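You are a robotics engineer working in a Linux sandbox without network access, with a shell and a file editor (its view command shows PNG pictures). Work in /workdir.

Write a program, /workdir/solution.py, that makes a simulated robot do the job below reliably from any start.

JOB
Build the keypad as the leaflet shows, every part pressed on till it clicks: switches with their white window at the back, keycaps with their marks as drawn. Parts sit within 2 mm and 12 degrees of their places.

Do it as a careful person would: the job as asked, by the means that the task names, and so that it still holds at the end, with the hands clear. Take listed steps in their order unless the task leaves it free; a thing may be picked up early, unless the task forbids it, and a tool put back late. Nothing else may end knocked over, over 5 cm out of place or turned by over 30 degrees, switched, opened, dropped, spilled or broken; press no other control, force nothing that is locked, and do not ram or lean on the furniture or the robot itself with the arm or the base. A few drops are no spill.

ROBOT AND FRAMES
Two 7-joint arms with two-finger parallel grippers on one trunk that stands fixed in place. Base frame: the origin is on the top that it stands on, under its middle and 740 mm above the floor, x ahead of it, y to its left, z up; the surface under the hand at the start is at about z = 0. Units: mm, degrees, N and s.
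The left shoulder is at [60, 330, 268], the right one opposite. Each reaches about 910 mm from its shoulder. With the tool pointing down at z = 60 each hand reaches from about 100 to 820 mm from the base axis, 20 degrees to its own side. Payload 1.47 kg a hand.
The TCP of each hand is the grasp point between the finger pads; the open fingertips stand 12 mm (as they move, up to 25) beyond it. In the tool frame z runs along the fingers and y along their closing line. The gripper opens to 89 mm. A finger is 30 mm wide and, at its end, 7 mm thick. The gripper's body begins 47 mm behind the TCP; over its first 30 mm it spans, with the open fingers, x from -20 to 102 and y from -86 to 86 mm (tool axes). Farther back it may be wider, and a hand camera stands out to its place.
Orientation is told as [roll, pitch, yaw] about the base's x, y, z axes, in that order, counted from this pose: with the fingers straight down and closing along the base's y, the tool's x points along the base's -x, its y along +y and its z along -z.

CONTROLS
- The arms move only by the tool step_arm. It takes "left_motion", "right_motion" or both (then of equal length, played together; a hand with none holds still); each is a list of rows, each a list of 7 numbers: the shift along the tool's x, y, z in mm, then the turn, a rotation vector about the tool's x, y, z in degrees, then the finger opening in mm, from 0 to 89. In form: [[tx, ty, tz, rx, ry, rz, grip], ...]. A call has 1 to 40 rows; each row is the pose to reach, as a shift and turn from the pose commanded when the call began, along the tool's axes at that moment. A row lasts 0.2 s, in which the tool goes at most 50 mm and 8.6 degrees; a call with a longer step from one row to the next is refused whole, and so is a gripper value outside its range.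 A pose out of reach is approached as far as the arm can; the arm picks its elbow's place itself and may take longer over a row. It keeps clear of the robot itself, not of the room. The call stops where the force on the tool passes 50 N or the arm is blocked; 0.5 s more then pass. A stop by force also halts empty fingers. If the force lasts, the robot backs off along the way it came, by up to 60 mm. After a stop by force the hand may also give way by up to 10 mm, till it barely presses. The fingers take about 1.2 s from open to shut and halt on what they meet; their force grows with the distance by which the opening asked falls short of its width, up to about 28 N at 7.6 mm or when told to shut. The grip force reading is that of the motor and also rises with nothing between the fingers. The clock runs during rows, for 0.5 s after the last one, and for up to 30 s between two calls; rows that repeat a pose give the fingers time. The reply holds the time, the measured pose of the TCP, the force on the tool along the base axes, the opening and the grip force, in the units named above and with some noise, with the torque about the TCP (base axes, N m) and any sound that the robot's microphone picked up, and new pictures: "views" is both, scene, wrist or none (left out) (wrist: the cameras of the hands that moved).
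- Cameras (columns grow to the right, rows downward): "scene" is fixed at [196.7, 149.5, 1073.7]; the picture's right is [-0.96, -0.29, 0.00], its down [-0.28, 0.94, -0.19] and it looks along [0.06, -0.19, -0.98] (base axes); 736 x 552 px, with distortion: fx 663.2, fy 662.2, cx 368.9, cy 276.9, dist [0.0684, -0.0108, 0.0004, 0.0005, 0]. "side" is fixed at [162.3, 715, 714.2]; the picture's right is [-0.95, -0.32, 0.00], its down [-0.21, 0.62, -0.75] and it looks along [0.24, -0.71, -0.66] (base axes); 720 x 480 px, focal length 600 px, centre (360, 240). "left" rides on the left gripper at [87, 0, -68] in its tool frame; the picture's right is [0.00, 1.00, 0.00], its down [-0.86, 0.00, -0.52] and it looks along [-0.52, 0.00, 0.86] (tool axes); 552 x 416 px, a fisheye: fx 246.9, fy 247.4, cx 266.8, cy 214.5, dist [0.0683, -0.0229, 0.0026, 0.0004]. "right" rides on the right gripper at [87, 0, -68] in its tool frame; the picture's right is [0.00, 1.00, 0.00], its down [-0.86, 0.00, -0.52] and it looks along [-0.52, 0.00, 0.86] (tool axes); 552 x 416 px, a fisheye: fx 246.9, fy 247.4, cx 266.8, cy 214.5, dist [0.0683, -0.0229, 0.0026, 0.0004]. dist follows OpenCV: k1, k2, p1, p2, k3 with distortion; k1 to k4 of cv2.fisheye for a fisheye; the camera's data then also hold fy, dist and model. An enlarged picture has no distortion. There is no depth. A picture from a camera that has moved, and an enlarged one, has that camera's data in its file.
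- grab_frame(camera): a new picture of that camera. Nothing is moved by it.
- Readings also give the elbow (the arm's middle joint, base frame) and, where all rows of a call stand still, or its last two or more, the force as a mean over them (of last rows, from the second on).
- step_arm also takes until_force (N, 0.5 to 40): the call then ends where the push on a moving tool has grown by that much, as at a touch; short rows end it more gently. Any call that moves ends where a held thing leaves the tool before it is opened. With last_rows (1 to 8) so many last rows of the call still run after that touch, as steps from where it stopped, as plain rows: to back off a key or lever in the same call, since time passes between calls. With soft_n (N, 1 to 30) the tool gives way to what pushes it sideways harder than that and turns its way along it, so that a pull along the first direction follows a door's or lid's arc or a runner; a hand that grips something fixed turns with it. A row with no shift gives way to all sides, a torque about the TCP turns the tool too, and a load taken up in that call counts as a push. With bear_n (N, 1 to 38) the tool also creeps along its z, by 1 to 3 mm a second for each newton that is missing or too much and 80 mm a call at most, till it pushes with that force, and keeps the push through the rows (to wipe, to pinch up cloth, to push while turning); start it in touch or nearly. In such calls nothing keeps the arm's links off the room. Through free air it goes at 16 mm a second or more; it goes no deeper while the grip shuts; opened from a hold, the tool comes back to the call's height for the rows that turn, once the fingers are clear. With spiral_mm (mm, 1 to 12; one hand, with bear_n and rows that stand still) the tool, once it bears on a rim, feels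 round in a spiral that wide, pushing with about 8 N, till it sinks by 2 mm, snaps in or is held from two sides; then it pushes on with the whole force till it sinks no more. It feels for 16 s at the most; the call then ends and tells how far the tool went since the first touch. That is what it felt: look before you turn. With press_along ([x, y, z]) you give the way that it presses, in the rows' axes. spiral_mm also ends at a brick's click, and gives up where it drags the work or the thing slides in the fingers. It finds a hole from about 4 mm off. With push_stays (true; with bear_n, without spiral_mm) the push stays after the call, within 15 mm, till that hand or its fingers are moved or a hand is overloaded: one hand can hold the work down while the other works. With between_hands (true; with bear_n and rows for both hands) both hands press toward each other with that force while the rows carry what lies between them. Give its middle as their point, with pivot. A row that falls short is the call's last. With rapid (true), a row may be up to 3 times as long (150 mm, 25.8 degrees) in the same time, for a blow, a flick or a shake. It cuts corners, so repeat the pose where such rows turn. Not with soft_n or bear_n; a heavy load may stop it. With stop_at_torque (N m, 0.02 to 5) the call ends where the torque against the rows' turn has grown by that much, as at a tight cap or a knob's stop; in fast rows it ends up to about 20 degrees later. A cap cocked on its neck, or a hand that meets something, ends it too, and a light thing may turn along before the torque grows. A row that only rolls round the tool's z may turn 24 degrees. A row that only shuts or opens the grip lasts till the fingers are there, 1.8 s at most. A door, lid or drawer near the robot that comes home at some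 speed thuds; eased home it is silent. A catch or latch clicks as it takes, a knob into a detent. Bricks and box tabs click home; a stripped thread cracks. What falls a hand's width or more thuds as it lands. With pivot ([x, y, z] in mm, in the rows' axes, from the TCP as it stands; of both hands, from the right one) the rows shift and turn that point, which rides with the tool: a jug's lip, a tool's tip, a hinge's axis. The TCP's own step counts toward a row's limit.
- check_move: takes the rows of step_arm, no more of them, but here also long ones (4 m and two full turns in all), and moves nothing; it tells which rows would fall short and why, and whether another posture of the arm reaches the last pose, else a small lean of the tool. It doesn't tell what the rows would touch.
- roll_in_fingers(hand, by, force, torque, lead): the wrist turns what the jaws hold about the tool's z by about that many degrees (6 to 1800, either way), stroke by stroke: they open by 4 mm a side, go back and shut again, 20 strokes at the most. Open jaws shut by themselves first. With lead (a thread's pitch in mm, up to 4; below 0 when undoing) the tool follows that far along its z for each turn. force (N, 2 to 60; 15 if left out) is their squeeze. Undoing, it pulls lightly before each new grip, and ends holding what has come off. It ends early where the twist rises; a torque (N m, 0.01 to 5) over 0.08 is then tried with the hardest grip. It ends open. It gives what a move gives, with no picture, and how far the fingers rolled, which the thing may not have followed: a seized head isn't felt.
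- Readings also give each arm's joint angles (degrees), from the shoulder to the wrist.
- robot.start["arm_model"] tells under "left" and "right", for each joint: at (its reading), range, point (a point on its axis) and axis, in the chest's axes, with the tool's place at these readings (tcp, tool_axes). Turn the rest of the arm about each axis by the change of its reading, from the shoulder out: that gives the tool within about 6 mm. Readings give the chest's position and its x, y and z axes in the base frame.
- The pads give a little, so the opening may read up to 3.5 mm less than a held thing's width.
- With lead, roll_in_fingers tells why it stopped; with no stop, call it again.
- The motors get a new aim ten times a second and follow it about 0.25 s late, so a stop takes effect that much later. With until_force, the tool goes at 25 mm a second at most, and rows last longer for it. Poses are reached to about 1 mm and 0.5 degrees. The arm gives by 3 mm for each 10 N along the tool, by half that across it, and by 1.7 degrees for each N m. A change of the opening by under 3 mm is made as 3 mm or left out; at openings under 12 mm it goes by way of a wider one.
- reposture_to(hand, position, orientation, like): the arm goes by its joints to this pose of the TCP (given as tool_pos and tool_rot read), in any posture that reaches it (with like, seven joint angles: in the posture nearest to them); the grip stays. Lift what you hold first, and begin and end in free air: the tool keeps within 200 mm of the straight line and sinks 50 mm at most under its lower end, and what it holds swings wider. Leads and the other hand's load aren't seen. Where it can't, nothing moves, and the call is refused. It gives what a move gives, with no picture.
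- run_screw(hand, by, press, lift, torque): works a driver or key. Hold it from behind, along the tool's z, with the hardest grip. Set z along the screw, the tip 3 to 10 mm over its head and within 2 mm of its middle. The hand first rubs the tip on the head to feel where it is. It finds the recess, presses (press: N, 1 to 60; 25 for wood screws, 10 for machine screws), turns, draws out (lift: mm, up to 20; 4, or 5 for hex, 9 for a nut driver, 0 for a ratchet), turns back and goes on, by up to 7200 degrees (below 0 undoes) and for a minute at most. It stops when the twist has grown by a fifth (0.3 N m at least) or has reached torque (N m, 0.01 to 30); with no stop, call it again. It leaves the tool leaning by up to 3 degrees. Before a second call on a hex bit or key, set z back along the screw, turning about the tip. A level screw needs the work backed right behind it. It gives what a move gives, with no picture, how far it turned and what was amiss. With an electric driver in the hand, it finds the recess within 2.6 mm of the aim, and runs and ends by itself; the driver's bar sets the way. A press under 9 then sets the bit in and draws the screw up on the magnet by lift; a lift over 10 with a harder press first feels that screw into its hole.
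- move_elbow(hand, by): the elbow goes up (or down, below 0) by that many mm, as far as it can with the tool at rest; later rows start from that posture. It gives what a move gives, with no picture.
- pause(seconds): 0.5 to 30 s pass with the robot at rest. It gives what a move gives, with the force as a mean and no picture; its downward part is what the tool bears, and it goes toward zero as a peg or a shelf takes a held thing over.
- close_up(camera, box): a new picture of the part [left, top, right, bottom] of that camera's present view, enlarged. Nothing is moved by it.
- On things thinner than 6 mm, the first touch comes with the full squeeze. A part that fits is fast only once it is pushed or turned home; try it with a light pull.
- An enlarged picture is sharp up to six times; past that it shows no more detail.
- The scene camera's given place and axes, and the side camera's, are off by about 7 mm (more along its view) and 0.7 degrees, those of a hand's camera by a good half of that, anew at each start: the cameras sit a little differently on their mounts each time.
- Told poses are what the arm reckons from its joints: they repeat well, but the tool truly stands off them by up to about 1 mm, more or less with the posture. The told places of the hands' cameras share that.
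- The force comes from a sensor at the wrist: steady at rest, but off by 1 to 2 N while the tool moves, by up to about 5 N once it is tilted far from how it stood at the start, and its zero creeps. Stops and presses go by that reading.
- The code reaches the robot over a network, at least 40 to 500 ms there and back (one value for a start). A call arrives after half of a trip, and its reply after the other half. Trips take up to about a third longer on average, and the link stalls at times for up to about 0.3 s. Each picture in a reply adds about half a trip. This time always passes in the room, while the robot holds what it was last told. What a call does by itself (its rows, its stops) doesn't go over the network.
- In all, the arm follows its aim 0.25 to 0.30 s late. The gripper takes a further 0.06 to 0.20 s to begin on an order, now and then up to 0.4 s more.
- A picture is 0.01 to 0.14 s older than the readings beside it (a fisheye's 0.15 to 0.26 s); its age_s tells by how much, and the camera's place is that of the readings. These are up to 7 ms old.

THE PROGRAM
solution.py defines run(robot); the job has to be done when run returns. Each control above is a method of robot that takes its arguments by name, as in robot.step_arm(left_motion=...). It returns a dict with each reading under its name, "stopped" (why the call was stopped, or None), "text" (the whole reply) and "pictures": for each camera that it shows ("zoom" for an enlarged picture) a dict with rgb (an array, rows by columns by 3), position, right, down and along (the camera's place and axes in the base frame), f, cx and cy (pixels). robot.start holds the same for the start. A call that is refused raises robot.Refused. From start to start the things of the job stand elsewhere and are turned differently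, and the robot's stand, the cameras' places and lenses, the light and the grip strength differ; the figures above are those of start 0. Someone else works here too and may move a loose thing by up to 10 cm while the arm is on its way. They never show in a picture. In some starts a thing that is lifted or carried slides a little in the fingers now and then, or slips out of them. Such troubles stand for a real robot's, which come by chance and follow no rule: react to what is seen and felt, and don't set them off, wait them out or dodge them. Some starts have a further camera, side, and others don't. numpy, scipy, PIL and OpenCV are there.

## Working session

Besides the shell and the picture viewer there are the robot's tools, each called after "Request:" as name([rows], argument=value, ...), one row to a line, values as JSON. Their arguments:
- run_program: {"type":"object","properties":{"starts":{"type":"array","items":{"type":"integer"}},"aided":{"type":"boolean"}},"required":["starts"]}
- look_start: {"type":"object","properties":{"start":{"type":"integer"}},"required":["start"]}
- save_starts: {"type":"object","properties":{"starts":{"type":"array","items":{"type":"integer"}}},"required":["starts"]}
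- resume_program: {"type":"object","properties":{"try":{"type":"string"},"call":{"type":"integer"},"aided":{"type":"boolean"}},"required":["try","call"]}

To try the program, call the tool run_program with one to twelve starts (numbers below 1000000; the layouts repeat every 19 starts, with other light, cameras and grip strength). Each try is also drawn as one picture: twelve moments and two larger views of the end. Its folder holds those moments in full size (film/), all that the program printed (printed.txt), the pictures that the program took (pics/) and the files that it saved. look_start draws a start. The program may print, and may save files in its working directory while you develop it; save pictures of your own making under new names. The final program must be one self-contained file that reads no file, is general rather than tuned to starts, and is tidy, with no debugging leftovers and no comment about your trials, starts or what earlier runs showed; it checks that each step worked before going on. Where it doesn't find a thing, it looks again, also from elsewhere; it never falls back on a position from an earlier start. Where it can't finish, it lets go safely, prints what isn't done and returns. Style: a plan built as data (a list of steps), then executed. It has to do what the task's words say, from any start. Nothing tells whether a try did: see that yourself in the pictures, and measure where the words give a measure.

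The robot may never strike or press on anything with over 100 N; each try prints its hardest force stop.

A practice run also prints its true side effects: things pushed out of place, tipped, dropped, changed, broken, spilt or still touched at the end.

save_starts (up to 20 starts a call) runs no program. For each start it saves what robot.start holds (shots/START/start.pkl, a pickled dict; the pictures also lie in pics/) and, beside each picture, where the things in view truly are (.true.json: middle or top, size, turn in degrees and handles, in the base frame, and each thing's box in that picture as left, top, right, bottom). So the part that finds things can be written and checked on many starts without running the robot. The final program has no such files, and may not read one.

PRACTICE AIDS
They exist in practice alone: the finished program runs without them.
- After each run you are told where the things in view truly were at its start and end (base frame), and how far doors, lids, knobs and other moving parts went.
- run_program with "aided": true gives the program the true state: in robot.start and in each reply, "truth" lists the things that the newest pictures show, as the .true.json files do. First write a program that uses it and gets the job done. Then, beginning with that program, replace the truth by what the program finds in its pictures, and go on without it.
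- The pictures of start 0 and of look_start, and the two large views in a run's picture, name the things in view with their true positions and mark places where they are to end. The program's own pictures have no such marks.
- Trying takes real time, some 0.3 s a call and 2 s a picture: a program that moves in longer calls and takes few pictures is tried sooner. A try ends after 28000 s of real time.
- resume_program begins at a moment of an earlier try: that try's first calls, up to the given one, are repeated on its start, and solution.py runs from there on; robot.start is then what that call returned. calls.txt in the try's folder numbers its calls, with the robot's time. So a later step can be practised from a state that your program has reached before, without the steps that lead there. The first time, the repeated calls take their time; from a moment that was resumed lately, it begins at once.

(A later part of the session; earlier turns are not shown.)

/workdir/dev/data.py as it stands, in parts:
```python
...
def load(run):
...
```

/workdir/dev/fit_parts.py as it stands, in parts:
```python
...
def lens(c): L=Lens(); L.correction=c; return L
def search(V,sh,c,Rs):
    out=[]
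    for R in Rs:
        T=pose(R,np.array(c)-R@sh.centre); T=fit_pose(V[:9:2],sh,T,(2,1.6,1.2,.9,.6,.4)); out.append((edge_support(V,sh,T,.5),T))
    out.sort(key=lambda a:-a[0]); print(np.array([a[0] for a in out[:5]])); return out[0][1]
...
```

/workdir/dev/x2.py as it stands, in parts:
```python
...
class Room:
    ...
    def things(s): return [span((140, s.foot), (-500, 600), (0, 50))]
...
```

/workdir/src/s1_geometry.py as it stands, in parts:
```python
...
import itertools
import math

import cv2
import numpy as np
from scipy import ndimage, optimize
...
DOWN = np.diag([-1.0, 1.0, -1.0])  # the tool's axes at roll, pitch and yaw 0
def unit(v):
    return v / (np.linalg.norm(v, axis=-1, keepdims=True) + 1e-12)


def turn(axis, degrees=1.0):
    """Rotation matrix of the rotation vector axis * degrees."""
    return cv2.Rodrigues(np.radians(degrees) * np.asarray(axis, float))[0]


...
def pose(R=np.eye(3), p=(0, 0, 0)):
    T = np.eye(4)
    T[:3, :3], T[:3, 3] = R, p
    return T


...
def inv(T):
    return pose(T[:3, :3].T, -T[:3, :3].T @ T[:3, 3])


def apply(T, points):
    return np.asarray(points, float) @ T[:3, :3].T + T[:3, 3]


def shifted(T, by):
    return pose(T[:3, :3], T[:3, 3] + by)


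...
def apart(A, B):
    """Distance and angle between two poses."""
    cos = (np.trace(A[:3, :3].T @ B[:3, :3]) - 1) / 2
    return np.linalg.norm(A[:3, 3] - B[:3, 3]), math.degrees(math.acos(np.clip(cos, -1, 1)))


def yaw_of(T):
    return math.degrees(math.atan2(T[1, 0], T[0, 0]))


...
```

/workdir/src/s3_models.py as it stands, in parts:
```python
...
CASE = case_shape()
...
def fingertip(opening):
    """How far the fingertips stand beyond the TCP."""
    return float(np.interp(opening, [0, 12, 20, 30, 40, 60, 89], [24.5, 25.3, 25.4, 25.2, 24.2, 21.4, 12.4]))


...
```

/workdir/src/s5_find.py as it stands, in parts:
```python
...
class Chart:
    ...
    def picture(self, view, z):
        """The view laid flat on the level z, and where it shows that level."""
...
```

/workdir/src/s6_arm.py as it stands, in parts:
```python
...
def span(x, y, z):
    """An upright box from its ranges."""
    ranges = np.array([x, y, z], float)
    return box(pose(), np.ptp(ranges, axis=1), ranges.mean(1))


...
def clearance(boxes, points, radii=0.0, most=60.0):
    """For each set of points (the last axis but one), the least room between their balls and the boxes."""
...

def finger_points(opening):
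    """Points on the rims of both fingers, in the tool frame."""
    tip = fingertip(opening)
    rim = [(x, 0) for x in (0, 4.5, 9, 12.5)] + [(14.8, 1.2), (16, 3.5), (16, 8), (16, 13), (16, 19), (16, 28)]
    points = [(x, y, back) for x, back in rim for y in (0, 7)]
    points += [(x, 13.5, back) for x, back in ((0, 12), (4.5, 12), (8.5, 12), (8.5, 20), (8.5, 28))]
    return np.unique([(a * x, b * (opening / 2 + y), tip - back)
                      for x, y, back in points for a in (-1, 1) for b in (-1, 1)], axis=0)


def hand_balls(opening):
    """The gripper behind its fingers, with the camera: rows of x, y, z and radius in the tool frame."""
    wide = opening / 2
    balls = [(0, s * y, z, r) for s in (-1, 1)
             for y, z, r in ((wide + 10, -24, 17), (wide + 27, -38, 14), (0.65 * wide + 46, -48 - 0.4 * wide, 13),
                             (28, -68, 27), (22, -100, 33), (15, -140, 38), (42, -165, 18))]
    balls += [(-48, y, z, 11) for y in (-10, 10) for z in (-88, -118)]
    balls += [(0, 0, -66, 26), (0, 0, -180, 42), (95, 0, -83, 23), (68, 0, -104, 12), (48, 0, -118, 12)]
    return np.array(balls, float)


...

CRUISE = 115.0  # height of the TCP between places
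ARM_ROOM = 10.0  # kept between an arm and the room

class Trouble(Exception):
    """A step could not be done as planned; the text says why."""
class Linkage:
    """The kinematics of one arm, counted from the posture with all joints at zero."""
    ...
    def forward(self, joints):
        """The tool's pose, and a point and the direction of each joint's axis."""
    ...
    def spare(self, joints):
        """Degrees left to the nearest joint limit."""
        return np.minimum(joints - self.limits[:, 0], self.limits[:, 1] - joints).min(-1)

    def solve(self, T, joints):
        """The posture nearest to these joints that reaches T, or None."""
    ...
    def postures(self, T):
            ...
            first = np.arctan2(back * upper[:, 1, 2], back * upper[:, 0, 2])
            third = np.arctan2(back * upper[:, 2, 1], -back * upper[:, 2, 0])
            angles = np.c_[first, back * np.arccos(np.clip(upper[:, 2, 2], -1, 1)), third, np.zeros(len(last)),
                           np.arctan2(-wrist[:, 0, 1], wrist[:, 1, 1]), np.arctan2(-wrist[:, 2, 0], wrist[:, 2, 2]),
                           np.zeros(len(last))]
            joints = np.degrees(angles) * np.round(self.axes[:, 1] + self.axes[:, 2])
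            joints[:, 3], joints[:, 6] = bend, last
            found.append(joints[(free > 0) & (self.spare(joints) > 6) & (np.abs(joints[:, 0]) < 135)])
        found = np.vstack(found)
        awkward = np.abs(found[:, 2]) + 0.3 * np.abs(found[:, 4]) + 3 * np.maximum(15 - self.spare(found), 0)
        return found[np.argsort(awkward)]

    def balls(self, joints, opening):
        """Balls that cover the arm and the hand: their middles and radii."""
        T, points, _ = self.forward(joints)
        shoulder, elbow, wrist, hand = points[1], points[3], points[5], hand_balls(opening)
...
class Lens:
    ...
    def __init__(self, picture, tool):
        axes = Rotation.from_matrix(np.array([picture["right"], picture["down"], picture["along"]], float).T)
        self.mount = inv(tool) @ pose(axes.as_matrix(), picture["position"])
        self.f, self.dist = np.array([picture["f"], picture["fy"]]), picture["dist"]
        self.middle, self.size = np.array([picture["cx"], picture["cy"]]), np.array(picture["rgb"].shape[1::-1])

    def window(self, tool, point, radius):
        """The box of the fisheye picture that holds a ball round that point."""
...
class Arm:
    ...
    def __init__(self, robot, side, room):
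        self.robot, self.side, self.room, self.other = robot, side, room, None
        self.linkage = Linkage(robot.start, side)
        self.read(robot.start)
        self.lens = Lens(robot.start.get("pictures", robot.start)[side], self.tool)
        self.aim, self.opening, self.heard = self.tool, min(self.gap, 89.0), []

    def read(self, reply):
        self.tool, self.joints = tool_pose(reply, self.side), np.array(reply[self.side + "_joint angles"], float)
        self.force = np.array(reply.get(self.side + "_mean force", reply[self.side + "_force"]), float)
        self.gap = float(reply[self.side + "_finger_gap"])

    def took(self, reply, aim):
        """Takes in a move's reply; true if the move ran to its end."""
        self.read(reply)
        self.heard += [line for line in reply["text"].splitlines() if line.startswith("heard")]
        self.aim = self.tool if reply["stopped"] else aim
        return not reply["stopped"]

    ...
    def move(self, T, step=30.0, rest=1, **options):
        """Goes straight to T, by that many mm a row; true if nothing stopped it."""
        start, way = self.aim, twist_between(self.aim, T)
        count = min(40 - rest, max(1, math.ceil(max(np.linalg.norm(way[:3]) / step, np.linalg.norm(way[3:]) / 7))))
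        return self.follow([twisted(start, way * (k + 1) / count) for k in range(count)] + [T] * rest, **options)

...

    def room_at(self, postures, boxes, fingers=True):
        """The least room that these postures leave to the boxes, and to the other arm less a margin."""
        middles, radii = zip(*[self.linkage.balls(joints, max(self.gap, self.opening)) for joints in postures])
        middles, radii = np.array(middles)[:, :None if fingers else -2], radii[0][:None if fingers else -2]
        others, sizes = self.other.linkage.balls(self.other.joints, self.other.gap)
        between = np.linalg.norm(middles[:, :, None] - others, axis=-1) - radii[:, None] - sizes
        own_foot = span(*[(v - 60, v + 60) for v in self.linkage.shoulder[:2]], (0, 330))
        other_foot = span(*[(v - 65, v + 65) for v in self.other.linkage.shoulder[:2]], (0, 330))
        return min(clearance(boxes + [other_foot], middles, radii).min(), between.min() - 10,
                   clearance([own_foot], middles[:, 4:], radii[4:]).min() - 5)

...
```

```bash
cd /workdir; cat dev/t_sur.py dev/t1.py dev/t_rec.py dev/t_cal.py dev/mont.py; cat dev/x2.py; ls runs; python -c "
import json
for l in range(19):
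    t=json.load(open(f'shots/{l}/pics/000_scene.true.json'))
    if l==0: print(json.dumps(t)[:1500])
"
```

```text
from data import *
PAL=dict(mat=(120,160,200),table=(70,100,60),cloth=(0,110,255),white=(255,255,255),pale=(200,200,255),steel=(230,200,150),grey=(130,130,130),black=(0,0,0),red=(0,0,255),blue=(255,80,0),green=(0,255,0),yellow=(0,255,255),gold=(0,170,170),purple=(255,0,200))
ims=[]
for r in [RUNS[int(a)] for a in sys.argv[1:]]:
    t,l,V,C=loadc(r); ch=Chart((60,640),(-720,620),1.5); tot=0; cnt=1e-9; best=None
    for v in V:
        if v.tag[0]!='survey': continue
        im,ok=ch.picture(v,10); d=np.linalg.norm(ch.xy-v.camera[:2,3],axis=-1); w=ok*np.exp(-(d/70)**2/2+20)[...]; tot=tot+im/v.light*w[...,None]; cnt=cnt+w
    im=np.float32(tot/cnt[...,None]); lab=np.array([PAL[h] for h in HUES],np.uint8)[likeness(im).argmax(-1)]
    ims.append(np.hstack([np.uint8(np.clip(im[...,::-1]*(100,125,150),0,255))[::-1,::-1],lab[::-1,::-1]]))
cv2.imwrite('v.png',np.vstack(ims))
from data import *
def mk(D):
    return dict(mat=Shape([block('mat',D['mw'],D['ml'],-8,0,D['mr'])],spacing=5),
      holder=Shape([block('white',D['hw'],D['hl'],-10,0)],[Print('black',rect(14.3,14.3,0,at=(x,y)),-1) for x in(-35,35) for y in(-50,0,50)],spacing=2),
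      foam=Shape([block('black',D['fw'],D['fl'],-7,0)],spacing=2))
D=dict(mw=299,ml=640,mr=10,hw=112,hl=144,fw=50,fl=144); SH=mk(D); Zs=dict(mat=8,holder=18,foam=15); I=[]
for r in RUNS:
    t,l,V,C=loadc(r); S=[v for v in V if v.tag[0]=='survey']; o=r[-2:]; Ts={}
    for k,sh in SH.items():
        t0=time.time(); T=search_level(S,sh,Zs[k],Chart((60,640),(-560,560),3.0 if k=='mat' else 2.0),range(-90,90,2 if k=='mat' else 4)); T=fit_pose(S,sh,T,WIDE[:9],T,(9,9,1,.05,.05,3)); Ts[k]=T
        o+=f' | {k} {T[:3,3].round(1)} {yaw_of(T):.1f} s{edge_support(S,sh,T,.7):.2f} {time.time()-t0:.1f}s'
    print(o); I.append((S,Ts))
    if r[-2:]=='61':
        ims=[]
        for v in [v for v in V if v.tag==('part','display')]:
            for z in (0,2.5):
                g=np.stack(np.meshgrid(np.arange(-30,30,.125),np.arange(-80,-10,.125),indexing='ij'),-1); ims.append(sample(bgr(v),v.pixels(apply(Ts['foam'],np.dstack([g,np.full(g.shape[:2],z)])))))
        mont([np.uint8(np.clip(i*3.,0,255)) for i in ims],2,560,False)
def ev(D,k): sh=mk(D)[k]; return np.mean([edge_support(S,sh,T[k],.7) for S,T in I[:6]])
for key,k in dict(mw='mat',ml='mat',mr='mat',hw='holder',hl='holder',fw='foam',fl='foam').items():
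    print(key,[(D[key]+d,round(ev({**D,key:D[key]+d},k),3)) for d in (-2,-1,0,1,2)])
from data import *
from t_col import kind
from multiprocessing import Pool
DISP = {10:(322,85),0:(470,122),1:(429,107),2:(456,91),3:(246,147),4:(463,130),5:(418,244),6:(374,126),7:(375,-156),8:(406,103),9:(507,-115),11:(427,-11),12:(482,72),13:(389,92),14:(469,214),15:(466,110),16:(466,62),17:(504,81),18:(324,220)}
def job(r):
    cv2.setNumThreads(1); t,l,V,C=loadc(r); rng=np.random.default_rng(1); out=[]; n=int(r.split('start')[-1])
    for k,x in list(enumerate(t))+[('display',dict(name='display',centre=[*DISP[n%19],14],tilt=30,yaw=0))]:
        S=[v for v in V if v.tag==('part',k)]; S=[v for v in S if v.side==S[-1].side]
        if not S: continue
        P=np.array(x['centre'],float)+rng.uniform(-4,4,3)*(k!='display'); t0=time.time(); m,kd,T=recognise(S,P); t0=time.time()-t0
        if kd is None: print(n,k,kind(x),'NONE'); continue
        c=apply(T,SHAPES[kd].centre); dy=(yaw_of(T)-x['yaw']+180)%360-180; mg=right_way_round(S,kd,T)[1]
        bad=k!='display' and (kd!=kind(x) or np.linalg.norm(c-x['centre'])>2.5 or abs(tilt_of(T)-x['tilt'])>4 or (abs(dy)>4 and kd!='knob'))
        out.append((n,k,kd,m,mg,T,bad,t0))
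        if bad or x['tilt']>3 or m<.62 or mg<.02: print(n,k,kind(x),'->',kd,'BAD' if bad else '',f'm {m:.2f} mg {mg:.3f} e {edge_support(S,SHAPES[kd],T):.2f}',c-x['centre'],'tilt',x['tilt'],round(tilt_of(T)),'dyaw',round(dy),round(t0,1),flush=True)
    return out
if __name__=='__main__':
    R=[r for r in RUNS if len(sys.argv)<2 or r.split('start')[-1] in sys.argv[1:]]
    with Pool(2) as p: O=sum(p.map(job,R,1),[])
    pickle.dump(O,open('rec.pkl','wb'))
    for kd in SHAPES:
        o=[x for x in O if x[2]==kd]
        if o: print(kd,len(o),'merit',np.percentile([x[3] for x in o],[0,50,100]),'margin',np.percentile([x[4] for x in o],[0,50])*100,'t',np.median([x[7] for x in o]).round(1))
from data import *
import os
out=pickle.load(open('mounts.pkl','rb')) if len(sys.argv)>1 else {}
for r in RUNS:
    if (r,'left') in out: continue
    t,l,V=load(r); c=[x for x in t if 'case' in x['name']][0]
    S=[v for v in V if v.tag[0]=='survey' and v.tag[2]==10]
    T=search_level(S,CASE,PLATE_TOP,Chart((100,560),(-300,300),2.0))
    for s in l:
        F=[v for v in V if v.tag==('fingers',89) and v.side==s][0]; CV=[v for v in V if v.tag[0]=='case' and v.side==s]
        m0=l[s].mount.copy(); t0=time.time(); C4,e4=calibrate(l[s],F,[v for v in CV if v.tag[1:] in((0,0),(90,25),(180,0),(270,20))],T); m4=l[s].mount; l[s].mount=m0.copy(); t0=time.time()-t0
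        C,e=calibrate(l[s],F,CV,T)
        print(r[-2:],s[0],C[:3,3]-c['centre'],round(yaw_of(C),2),round(tilt_of(C),2),round(e,2),twist_between(m0,l[s].mount),twist_between(m4,l[s].mount),round(t0,1)); out[r,s]=(l[s].mount,C)
pickle.dump(out,open('/workdir/dev/mounts.pkl','wb'))
import sys, glob, cv2, numpy as np, os
def mont(files, cols=4, size=460, gain=True, out='/workdir/dev/v.png', labels=None):
    ims=[]
    for k,f in enumerate(files):
        im=cv2.imread(f) if isinstance(f,str) else f
        if gain:
            s=np.percentile(im,99); im=(255*np.clip(im/s,0,1)**0.75).astype(np.uint8)
        sc=size/max(im.shape[:2]); im=cv2.resize(im,None,fx=sc,fy=sc,interpolation=cv2.INTER_AREA if sc<1 else cv2.INTER_CUBIC)
        c=np.zeros((size,size,3),np.uint8); c[:im.shape[0],:im.shape[1]]=im[:size,:size]
        lab=labels[k] if labels else (os.path.basename(f)[:-4] if isinstance(f,str) else '')
        cv2.putText(c,lab,(3,14),0,0.5,(0,255,255)); ims.append(c)
    while len(ims)%cols: ims.append(ims[0]*0)
    cv2.imwrite(out,np.vstack([np.hstack(ims[i:i+cols]) for i in range(0,len(ims),cols)]))
if __name__=='__main__':
    mont(sys.argv[3:],int(sys.argv[1]),int(sys.argv[2]))
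import pickle
np.set_printoptions(suppress=True, linewidth=220, precision=2)
class Room:
    def __init__(s, wall, foot): s.wall, s.foot = wall, foot
    def walls(s): return [span((-500, 1500), (-1500, 1500), (-100, 0)), span((-500, 1500), (-1500, s.wall), (0, 1500)), span((-70, 80), (-60, 60), (0, 1100)),
                          box(pose(turn(Y, -60), (s.foot, 0, 0)), (270, 1200, 100), (135, 0, -50))]
    def things(s): return [span((140, s.foot), (-500, 600), (0, 50))]
def run(robot):
    C = pickle.load(open('/workdir/dev/corr.pkl', 'rb')); room = Room(-600, 535)
    h, Rr = Arm(robot, 'left', room), Arm(robot, 'right', room); h.other, Rr.other = Rr, h; h.lens.correction = C['L36']
    Rr.park(); N = [0]
    def zoom(P, rad):
        v = h.look(P, rad); pickle.dump((v.rgb, v.f, v.middle, v.camera, h.tool, h.gap), open(f'v{N[0]:03d}.pkl', 'wb')); N[0] += 1; return v
    def look(P, R, rad, d=190, shifts=((0, 0), (0, 70), (0, -70))):
        V = []
        for k, (a, b) in enumerate(shifts):
            T = pose(R, np.array(P) - R @ (np.array([87, 0, -68]) + d * np.array([-.518, 0, .855]) + [a, b, 0]))
            if k == 0: h.travel(T)
            h.move(T, rest=2); V.append(zoom(P, rad))
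        return V
    case = flat_pose(358, -40, 30, -90); RS = (3, 2.5, 2, 1.5, 1.2, .9, .6, .4, .3, .2, .2)
    V = look(case[:3, 3], turn(Z, 90) @ DOWN, 90); case = fit_pose(V, CASE, case, RS); print('case', case[:3, 3], yaw_of(case), tilt_of(case), edge_support(V, CASE, case))
    def do(kind, T, seat, grasp, width, rim, scan=True):
        nonlocal case
        sh = SHAPES[kind]; print('=====', kind)
        h.opening = width + 10; V = look(T[:3, 3], (T @ grasp)[:3, :3], 28)
        T = fit_pose(V, sh, T, RS); print('part', T[:3, 3], yaw_of(T), tilt_of(T), edge_support(V, sh, T))
        if edge_support(V, sh, T) < .6: return
        G = T @ grasp; h.move(shifted(G, Z * 30)); h.move(G, step=6); h.settle(G)
        h.set_fingers(0); print('gap', h.gap, h.force); held = inv(h.tool) @ T; held[1, 3] = 0
        h.rise(); h.move(h.aim); v = zoom((h.tool @ held)[:3, 3], 24)
        T2 = fit_pose([v], sh, h.tool @ held, prior=h.tool @ held, spread=(.5, .5, .5, 3, 3, 3)); print('in hand', twist_between(h.tool @ held, T2), edge_support([v], sh, T2), h.gap); held = inv(h.tool) @ T2
        G = case @ seat @ inv(held); h.travel(G); h.move(shifted(G, Z * (rim + 8)), rest=2)
        v = zoom((case @ seat)[:3, 3], 60); c2 = fit_pose([v], CASE, case, prior=case, spread=(2, 2, .3, .05, .05, 2)); print('case moved', twist_between(case, c2), edge_support([v], CASE, c2)); case = c2
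        S = case @ seat; at = lambda x, y, z: S @ pose(p=(x, y, z)) @ inv(held); where = lambda: apply(inv(S), (h.tool @ held)[:3, 3])
        h.move(at(0, 0, rim + 1.5), rest=2); F0 = h.force; F = lambda: (h.force - F0) @ S[:3, :3]; good = []
        if scan:
          for ax in (0, 1):
            out = []
            for o in (-1.4, -1, -.7, -.35, 0, .35, .7, 1, 1.4):
                xy = np.eye(2)[ax] * o
                h.follow([at(*xy, rim + 1.5)] * 3 + [at(*xy, rim + z) for z in (1, .3, -.4, -1.1, -1.8, -2.5, -2.5)]); w = where(); out.append(np.r_[o, w, F()])
                if w[2] < rim - 1.7: good.append(xy)
                h.move(at(*xy, rim + 1.5), rest=0)
            print(np.array(out).T.round(1))
        xy = np.mean(good, 0) if good else np.zeros(2); z = rim + 1; h.move(at(*xy, z)); out = []
        for k in range(40):
            z -= 1; xy = xy + .12 * F()[:2]; h.heard = []; ok = h.move(at(*xy, z), rest=2); out.append(np.r_[z, where(), F()])
            if h.heard: print(k, h.heard)
            if F()[2] > 30 or not ok or where()[2] < -2.5: break
        print(np.array(out).T.round(1))
        h.move(at(*where()), rest=1); print('eased', F()); h.set_fingers(width + 6); h.move(shifted(h.aim, Z * 20), step=8)
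        h.opening = 50; V = look(S[:3, 3], G[:3, :3], 28, 150); c2 = fit_pose(V, CASE, case); T = fit_pose(V, sh, S, RS); print('seated', twist_between(c2 @ seat, T), edge_support(V, sh, T), 'case', twist_between(case, c2)); case = c2
    down = lambda x, z, w, yaw=0: pose(turn(Z, yaw) @ DOWN, (x, 0, z + fingertip(w)))
    do('switch', flat_pose(352, 165, 18, 0), flat_pose(*KEY_PLACES[0], 0), down(5, 2, 14.6, 180), 15, 5)
    do('switch', flat_pose(282, 214, 18, 0), flat_pose(*KEY_PLACES[1], 0), down(5, 2, 14.6, 180), 15, 5, False)
    do('controller', flat_pose(387.5, 267.5, 16, 46), flat_pose(40, 30, 11), down(0, -1.5, 18, 180), 18, 5.6)
    do('white cap', flat_pose(260, -134, 8, 95), flat_pose(*KEY_PLACES[1], 6.8), down(6, 2, 18, 180), 18, 3.5)
    do('knob', flat_pose(474, -157, 8, -90), flat_pose(24, -34, 3), down(0, 4, 20, 180), 20, 10)
    h.rise()
002_start10
003_start17
004_start17
005_start36
006_start36
007_start36
008_start1
008_start12
008_start7
009_start36
010_start36
011_start36
012_start36
013_start37
014_start39
014_start42
014_start46
015_start57
015_start58
015_start59
015_start61
015_start62
015_start63
015_start64
015_start65
015_start69
015_start73
{"time_s": 0.0, "things": [{"name": "keypad case", "centre": [390.0, -42.0, 26.0], "size": [150.0, 128.0, 35.0], "yaw": 146.0, "tilt": 0, "foot_top_z": [8.0, 43.0], "box": [223, 208, 340, 326]}, {"name": "key switch", "centre": [256.0, 294.0, 8.0], "size": [16.0, 16.0, 18.0], "yaw": -6.0, "tilt": 99, "foot_top_z": [-1.0, 17.0], "box": [290, 494, 301, 506]}, {"name": "key switch", "centre": [238.0, 159.0, 17.0], "size": [16.0, 16.0, 18.0], "yaw": -34.0, "tilt": 0, "foot_top_z": [8.0, 26.0], "box": [327, 409, 341, 423]}, {"name": "key switch", "centre": [236.0, 66.0, 17.0], "size": [16.0, 16.0, 18.0], "yaw":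 9.0, "tilt": 0, "foot_top_z": [8.0, 26.0], "box": [347, 353, 358, 364]}, {"name": "key switch", "centre": [355.0, 215.0, 19.0], "size": [16.0, 16.0, 18.0], "yaw": 0.0, "tilt": 0, "foot_top_z": [10.0, 28.0], "box": [244, 423, 256, 436]}, {"name": "key switch", "centre": [355.0, 165.0, 19.0], "size": [16.0, 16.0, 18.0], "yaw": 0.0, "tilt": 0, "foot_top_z": [10.0, 28.0], "box": [255, 391, 267, 404]}, {"name": "key switch", "centre": [406.0, 100.0, 16.0], "size": [16.0, 16.0, 18.0], "yaw": 124.0, "tilt": 82, "foot_top_z": [7.0, 25.0], "box": [237, 343, 250, 353]}, {"name": "red keycap", "centre": [393.0, -213.0, 13.0], "size": [18.0, 18.0, 10.0], "yaw": 147.0, "tilt": 0, "foot_top_z": [8.0, 19.0], "box": [305, 165, 321, 180]}, {"name": "white keycap", "centre": [295.0, -173.0, 13.0], "size": [18.0, 18.0, 10.0], "yaw": -9.0, "tilt": 0, "foot_top_z": [8.0, 19.0], "box": [354, 203
```

View /workdir/start0/pics/000_scene.png

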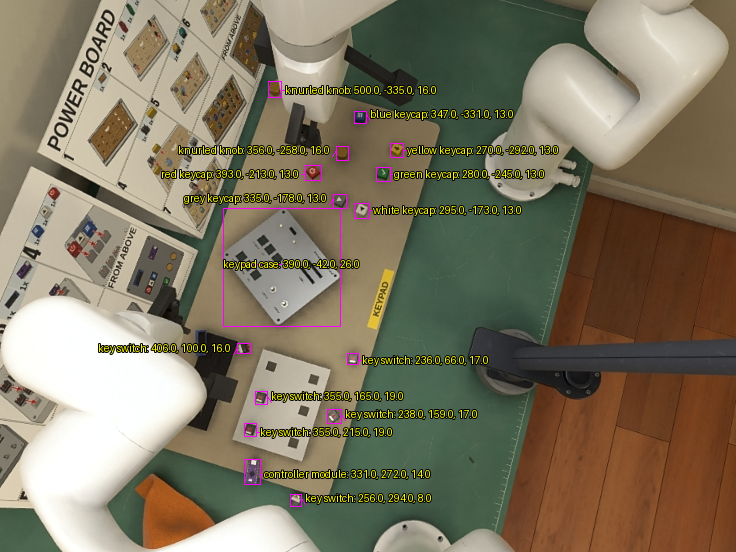

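```bash
cd /workdir; cat > dev/lay.py <<'E'
import json,os
def layout(lay):
    truth=[]; seen=set()
    for f in ('scene','left','right','side'):
        p=f'/workdir/shots/{lay}/pics/000_{f}.true.json'
        if not os.path.exists(p): continue
        for t in json.load(open(p))['things']:
            if (t['name'], tuple(t['centre'])) not in seen: truth.append(t); seen.add((t['name'], tuple(t['centre'])))
    return truth
if __name__=='__main__':
    for l in range(19):
        T=layout(l); s=f'{l:2d} n={len(T)} '
        for t in T:
            c=t['centre']
            if 'case' in t['name']: s+=f"CASE({c[0]:.0f},{c[1]:.0f},y{t['yaw']:.0f}) "
            elif t['tilt']>3 or c[0]<190 or c[0]>490: s+=f"{t['name'].replace('key ','').replace(' keycap','')[:6]}({c[0]:.0f},{c[1]:.0f},{c[2]:.0f},t{t['tilt']}) "
        print(s)
E
python dev/lay.py; cat dev/t_col.py | head -12; cat runs/015_start57/printed.txt | tail -5; head -c 1500 runs/015_start57/calls.txt
```

```text
 0 n=16 CASE(390,-42,y146) switch(256,294,8,t99) switch(406,100,16,t82) knurle(500,-335,16,t0) 
 1 n=16 CASE(249,-1,y-36) switch(248,370,8,t99) switch(183,228,17,t0) switch(179,128,17,t0) yellow(176,-226,13,t0) knurle(373,-324,10,t87) 
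 2 n=16 CASE(381,-35,y-96) switch(196,238,8,t33) switch(188,197,9,t0) 
 3 n=16 CASE(335,-15,y62) switch(160,260,17,t0) switch(170,197,17,t0) 
 4 n=16 CASE(377,15,y-174) switch(397,226,16,t99) contro(325,307,5,t173) 
 5 n=16 CASE(363,88,y71) switch(398,321,16,t99) green(134,-173,5,t0) contro(435,391,11,t22) 
 6 n=16 CASE(277,-18,y49) switch(180,277,17,t0) switch(354,217,16,t99) blue(384,-317,10,t40) contro(433,341,11,t23) 
 7 n=16 CASE(302,-26,y17) switch(289,287,8,t33) contro(404,299,5,t173) 
 8 n=16 CASE(345,-31,y100) switch(183,254,8,t148) blue(349,-368,10,t40) knurle(503,-249,16,t0) contro(484,184,15,t5) 
 9 n=16 CASE(339,5,y20) switch(187,160,9,t0) yellow(266,-317,10,t27) 
10 n=16 CASE(359,-42,y-90) knurle(495,-348,16,t0) 
11 n=16 CASE(295,-69,y-15) switch(173,100,17,t0) switch(182,59,17,t0) 
12 n=16 CASE(380,27,y99) switch(277,368,8,t148) yellow(196,-268,8,t98) 
13 n=16 CASE(316,-57,y-76) green(202,-243,10,t30) knurle(500,-325,16,t0) contro(413,285,13,t35) 
14 n=16 CASE(385,30,y18) knurle(496,-84,16,t0) contro(445,314,12,t24) 
15 n=16 CASE(412,-132,y-81) white(171,-200,5,t0) green(202,-313,10,t37) knurle(504,2,16,t0) 
16 n=16 CASE(374,-63,y44) switch(186,243,9,t129) switch(397,165,16,t99) yellow(189,-300,5,t0) knurle(500,-309,16,t0) 
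17 n=16 CASE(358,-40,y-90) 
18 n=16 CASE(305,94,y176) switch(388,376,16,t99) blue(358,-215,11,t31) green(166,-125,5,t0) knurle(502,-116,16,t0) 
from data import *
NAME={'key switch':'switch','knurled knob':'knob','controller module':'controller'}
def kind(t): return NAME.get(t['name'],t['name'].replace('keycap','cap'))
if __name__=='__main__':
  for r in RUNS[:4]:
    t,l,V,C=loadc(r)
    for side in ('left','right'):
        cols=[]
        for v in V:
            if v.side!=side or v.tag[0]=='fingers': continue
            P=apply(C,rect(190,170,-22)); P=P if v.tag[0]!='part' else np.array(t[v.tag[1]]['centre'] if v.tag[1]!='display' else [0,0,0])*(1,1,0)+(0,0,8)+circle(24,0,n=8)
            px=v.pixels(P); px=px[v.inside(px,3)]
the left arm finds no clear way to [130. 198.  97.]
no calib right 180 0
the right arm finds no clear way to [ 269. -308.  123.]
left over [(10, array([ 270., -292.,   13.]))]
1 2.0 s reposture_to
2 9.1 s reposture_to
3 9.9 s step_arm
4 10.1 s close_up
5 12.1 s reposture_to
6 13.0 s step_arm
7 13.1 s close_up
8 20.5 s reposture_to
9 21.4 s step_arm
10 21.5 s close_up
11 23.1 s reposture_to
12 24.0 s step_arm
13 24.1 s close_up
14 26.4 s reposture_to
15 28.0 s step_arm
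16 28.1 s close_up
17 29.7 s reposture_to
18 30.6 s step_arm
19 30.7 s close_up
20 32.3 s reposture_to
21 33.2 s step_arm
22 33.3 s close_up
23 35.2 s reposture_to
24 36.1 s step_arm
25 36.2 s close_up
26 38.1 s reposture_to
27 39.0 s step_arm
28 39.1 s close_up
29 41.6 s reposture_to
30 42.4 s step_arm
31 42.6 s close_up
32 44.4 s reposture_to
33 45.2 s step_arm
34 45.3 s close_up
35 47.5 s reposture_to
36 48.3 s step_arm
37 48.4 s close_up
38 50.2 s reposture_to
39 51.1 s step_arm
40 51.2 s close_up
41 52.1 s step_arm
42 53.2 s step_arm
43 53.3 s close_up
44 55.3 s step_arm
45 56.3 s step_arm
46 56.5 s close_up
47 58.5 s reposture_to
48 59.3 s step_arm
49 59.4 s close_up
50 60.4 s step_arm
51 62.1 s reposture_to
52 63.1 s step_arm
53 63.2 s close_up
54 65.3 s reposture_to
55 66.2 s step_arm
56 66.3 s close_up
57 67.2 s step_arm
58 68.2 s reposture_to
59 69.1 s step_arm
60 69.2 s close_up
61 70.3 s step_arm
62 72.1 s reposture_to
63 73.0 s step_arm
64 73.1 s close_up
65 74.9 s reposture_to
66 75.7 s step_arm
67 75.8 s close_up
68 76.9 s reposture_to
69 77.8 s step_arm
70 77.9 s close_up
71 79.4 s reposture_to
72 80.3 s step_arm
73 80.4 s close_up
74 83.2 s reposture_to
75 84.0 s step
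```

```bash
cd /workdir; (cd src && git add -A >/dev/null 2>&1 && git -c user.name=a -c user.email=a@b commit -qm "ctx3" ); python - <<'E'
import re
p='/workdir/src/s6_arm.py'; t=open(p).read()
a=t.index('def finger_points'); b=t.index('def hand_balls')
t=t[:a]+'''def finger_points(opening):
    """Points on the rims of both fingers' pads, plates and backs, in the tool frame."""
    pad = [(0, 1.4), (4.5, 1.4), (9, 1.4), (12.2, 1.4), (13.8, 2.2), (14.6, 4), (14.6, 9), (14.6, 15)]
    plate = [(0, 0), (4, 0), (8, 0), (12.2, 0), (14.7, 1.2), (15.9, 3.7), (15.9, 8), (15.9, 13), (15.9, 19), (15.9, 28)]
    points = [(x, 0, back) for x, back in pad] + [(x, y, back) for x, back in plate for y in (2, 6.9)]
    points += [(x, 13.5, back) for x, back in ((0, 12), (4.5, 12), (8.5, 12), (8.5, 20), (8.5, 28))]
    return np.unique([(a * x, b * (opening / 2 + y), fingertip(opening) - back)
                      for x, y, back in points for a in (-1, 1) for b in (-1, 1)], axis=0)


'''+t[b:]
t=t.replace('''CRUISE = 115.0  # height of the TCP between places
''','''CRUISE = 85.0  # height of the hand's lowest point between places
REST = np.array([0.0, -20, 0, 95, 0, 105, 0])  # the hand high in front of its own shoulder
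''')
t=t.replace('''        found = np.vstack(found)
        awkward = np.abs(found[:, 2]) + 0.3 * np.abs(found[:, 4]) + 3 * np.maximum(15 - self.spare(found), 0)
        return found[np.argsort(awkward)]
''','''        found = np.vstack(found)
        return found[np.argsort(self.awkwardness(found))]

    def awkwardness(self, joints):
        """Grows as the elbow swings out, the wrist turns over and a joint nears its limit."""
        return np.abs(joints[..., 2]) + 0.3 * np.abs(joints[..., 4]) + 3 * np.maximum(15 - self.spare(joints), 0)
''')
t=t.replace('''        self.middle, self.size = np.array([picture["cx"], picture["cy"]]), np.array(picture["rgb"].shape[1::-1])
''','''        self.middle, self.size = np.array([picture["cx"], picture["cy"]]), np.array(picture["rgb"].shape[1::-1])
        self.mat_colour = None
''')
t=t.replace('''        self.aim, self.opening, self.heard = self.tool, min(self.gap, 89.0), []
''','''        self.aim, self.opening, self.clicks = self.tool, min(self.gap, 89.0), 0
        self.held = None  # the part between the fingers, its pose in the tool frame
''')
t=t.replace('''        self.heard += [line for line in reply["text"].splitlines() if line.startswith("heard")]
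''','''        self.clicks += bool(re.search(r"heard.*(snap|click)", reply["text"]))
''')
a=t.index('    def room_at(')
t=t[:a]+'''    def room_at(self, postures, boxes, beside, fingers=True):
        """The least room that these postures leave to the boxes, and to the other arm in the posture beside."""
        middles, radii = zip(*[self.linkage.balls(joints, max(self.gap, self.opening)) for joints in postures])
        count = None if fingers else -2
        middles, radii = np.array(middles)[:, :count], radii[0][:count]
        others, sizes = self.other.linkage.balls(beside, self.other.gap)
        between = np.linalg.norm(middles[:, :, None] - others[:count], axis=-1) - radii[:, None] - sizes[:count]
        own_foot = span(*[(v - 60, v + 60) for v in self.linkage.shoulder[:2]], (0, 330))
        other_foot = span(*[(v - 65, v + 65) for v in self.other.linkage.shoulder[:2]], (0, 330))
        return min(clearance(boxes + [other_foot], middles, radii).min(), between.min() - 5,
                   clearance([own_foot], middles[:, 4:], radii[4:]).min() - 5)

    def posture_for(self, T, plain=False, beside=REST):
        """A posture that reaches T, and above it, with room to spare; or None. A plain one has its elbow up."""
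        walls, postures = self.room.walls(), self.linkage.postures(T)
        if plain:
            postures = postures[(np.abs(postures[:, 2]) < 35) & (np.abs(postures[:, 4]) < 110)]
        for joints in postures[:48:3]:
            if self.room_at([joints], walls, beside, fingers=False) > ARM_ROOM:
                raised = self.linkage.solve(self.above(T), joints)
                if raised is not None and self.room_at([raised], walls, beside, fingers=False) > ARM_ROOM:
                    return joints
        return None

    def above(self, T, extra=0.0):
        """T raised until the fingers and the hand clear what lies on the bench."""
        balls = np.vstack([hand_balls(self.opening), [(0, 0, 10, 20)]])
        lowest = (apply(T, balls[:, :3])[:, 2] - balls[:, 3]).min()
        return shifted(T, Z * (max(0.0, CRUISE - lowest) + extra))

    def route(self, start, end):
        """Postures, the last of them end, between which the joints can go straight; or None."""
        boxes, beside = self.room.walls() + self.room.things(), self.other.joints
        least = min(ARM_ROOM, self.room_at([start, end], boxes, beside)) - 3
        high = np.r_[25.0, -15, 0, 115, 0, 80, (start[6] + end[6]) / 2]
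        high[0] *= -np.sign(self.linkage.shoulder[1] * self.linkage.axes[0, 2])
        random = np.random.default_rng(0)
        vias = [high + random.uniform(0, 1) * ((start + end) / 2 - high) + random.normal(0, 20, 7) for _ in range(80)]
        for via in [[], [high]] + [[via] for via in vias if self.linkage.spare(via) > 10]:
            stops = [start, *via, end]
            legs = [np.linspace(a, b, 3 + int(np.abs(b - a).max() / 6))[1:] for a, b in zip(stops, stops[1:])]
            if all(self.room_at(leg, boxes, beside) > least for leg in legs):
                return stops[1:]
        return None

    def swing(self, end):
        """Moves the joints straight to that posture, in pieces if the tool would stray far from a line."""
        middle = (self.joints + end) / 2
        first, halfway, T = (self.linkage.forward(joints)[0] for joints in (self.joints, middle, end))
        if np.linalg.norm((first + T)[:3, 3] / 2 - halfway[:3, 3]) > 120 or halfway[2, 3] < min(first[2, 3], T[2, 3]) - 25:
            self.swing(middle)
            return self.swing(end)
        angles = Rotation.from_matrix(T[:3, :3] @ DOWN).as_euler("xyz", degrees=True)
        try:
            reply = self.robot.reposture_to(hand=self.side, position=T[:3, 3].tolist(),
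                                            orientation=angles.tolist(), like=end.tolist())
        except self.robot.Refused as refusal:
            raise Trouble(f"the {self.side} arm was refused its way: {refusal}") from None
        if not self.took(reply, T):
            raise Trouble(f"the {self.side} arm was stopped on its way: {reply['stopped']}")

    def rise(self, extra=0.0):
        T = self.above(self.aim, extra)
        if T[2, 3] > self.aim[2, 3] + 3:
            self.move(T, rest=0)

    def travel(self, T, joints):
        """Goes through free air to T in about that posture, or to above T if T is low."""
        self.rise()
        for extra in 0, 60, 130:
            start = self.linkage.solve(shifted(self.aim, Z * extra), self.joints) if extra else self.joints
            end = self.linkage.solve(self.above(T, extra), joints)
            stops = None if start is None or end is None else self.route(start, end)
            if stops:
                self.rise(extra)
                for posture in stops:
                    self.swing(posture)
                if extra:
                    self.move(self.above(T), rest=0)
                return
        raise Trouble(f"the {self.side} arm finds no clear way to {T[:3, 3].round()}")

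    def park(self):
        """Gets out of the other arm's way."""
        if np.abs(REST - self.joints).max() > 3:
            self.travel(self.linkage.forward(REST)[0], REST)

    def go(self, T, joints):
        """Comes to rest at T. The other arm makes way first, unless it holds something."""
        if not self.other.held:
            self.other.park()
        self.travel(T, joints)
        if not self.move(T):
            raise Trouble(f"the {self.side} hand met something at {self.tool[:3, 3].round()}")

    def vantage(self, point, eyes, near, yaws=None, tilts=(0, 25, -20), radius=10.0):
        """Of the tool poses that put the camera at one of the eyes, the one closest to near, and its posture.

        The view stays free of the fingers for radius degrees round the point."""
        yaws = yaw_of(near) + 180 + np.arange(0, 360, 45) if yaws is None else yaws
        choices = []
        for yaw, tilt in itertools.product(yaws, tilts):
            R = turn(Z, yaw) @ DOWN @ turn(Y, tilt)
            for eye in eyes:
                T = pose(R, eye - R @ self.lens.mount[:3, 3])
                right, down, along = apply(inv(T @ self.lens.mount), point)
                if abs(right) < 0.6 * along and radius - 46 < math.degrees(math.atan2(down, along)) < 12 - radius:
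                    distance, angle = apart(T, near)
                    choices.append((distance + 2 * angle + abs(tilt), len(choices), T))
        for _, _, T in sorted(choices):
            joints = self.posture_for(T, plain=True) if self.above(T)[2, 3] < T[2, 3] + 25 else None
            if joints is not None:
                return T, joints
        return None

    def vantages_round(self, point, start=0.0, distance=205.0):
        """Up to three places that show the point from different sides."""
        ways = [turn(Z, start + a) @ turn(Y, b) @ Z for b in (30, 15) for a in range(0, 360, 45)]
        places, used = [], []
        for count, alike in [(8, 0.76)] * 3 + [(16, 0.88)] * 2:
            eyes = [point + distance * way for way in ways[:count] if all(way @ other < alike for other in used)]
            found = self.vantage(point, eyes, places[-1][0] if places else self.tool) if len(places) < 3 else None
            if found:
                places.append(found)
                used.append(unit((found[0] @ self.lens.mount)[:3, 3] - point))
        return places
'''
open(p,'w').write(t)
p='/workdir/src/s1_geometry.py'; t=open(p).read()
t=t.replace('import math\n','import math\nimport re\nfrom dataclasses import dataclass\n'); open(p,'w').write(t)
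E
python - <<'E'
import sys,pickle; sys.path.insert(0,'/workdir/src')
from s6_arm import *
np.set_printoptions(suppress=True,precision=1,linewidth=200)
st=pickle.load(open('/workdir/shots/0/start.pkl','rb')); print([k for k in st])
for s in ('left','right'):
    L=Linkage(st,s); print(s,L.shoulder,L.axes.round(1).tolist(),L.limits.tolist()); 
    for q in (REST,[25.,-15,0,115,0,80,0]): T,p,_=L.forward(q); print(T[:3,3],T[:3,2],yaw_of(T),p[3])
E
```

```text
['stopped', 'text', 'time_s', 'left_tool_pos', 'left_tool_rot', 'left_force', 'left_wrist_torque', 'left_finger_gap', 'left_gripper_force', 'left_joint angles', 'left_elbow', 'right_tool_pos', 'right_tool_rot', 'right_force', 'right_wrist_torque', 'right_finger_gap', 'right_gripper_force', 'right_joint angles', 'right_elbow', 'chest position', 'chest axes', 'pictures', 'arm_model']
left [ 59.9 330.1 267.9] [[0.0, 0.0, -1.0], [-0.0, 1.0, 0.0], [-0.0, -0.0, -1.0], [0.0, 1.0, -0.0], [0.0, -0.0, -1.0], [0.0, 1.0, -0.0], [0.0, -0.0, -1.0]] [[-175.0, 175.0], [-116.0, 118.0], [-175.0, 175.0], [-3.0, 181.0], [-175.0, 175.0], [-95.0, 178.0], [-175.0, 175.0]]
[395.7 330.2 477.8] [ 0. -0. -1.] -0.017860631361581877 [  9.  330.1 561.2]
[423.9 160.5 334.5] [ 0. -0. -1.] -25.019075130209533 [ 37.1 340.7 564.5]
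right [  59.9 -329.9  267.9] [[0.0, 0.0, 1.0], [0.0, 1.0, 0.0], [-0.0, 0.0, 1.0], [0.0, 1.0, -0.0], [-0.0, 0.0, 1.0], [-0.0, 1.0, -0.0], [-0.0, 0.0, 1.0]] [[-175.0, 175.0], [-116.0, 118.0], [-175.0, 175.0], [-3.0, 181.0], [-175.0, 175.0], [-95.0, 178.0], [-175.0, 175.0]]
[ 395.8 -329.9  477.9] [-0. -0. -1.] -0.03865792459382695 [   9.  -329.9  561.2]
[ 423.9 -160.2  334.5] [-0. -0. -1.] 24.9591795819584 [  37.1 -340.5  564.6]
```

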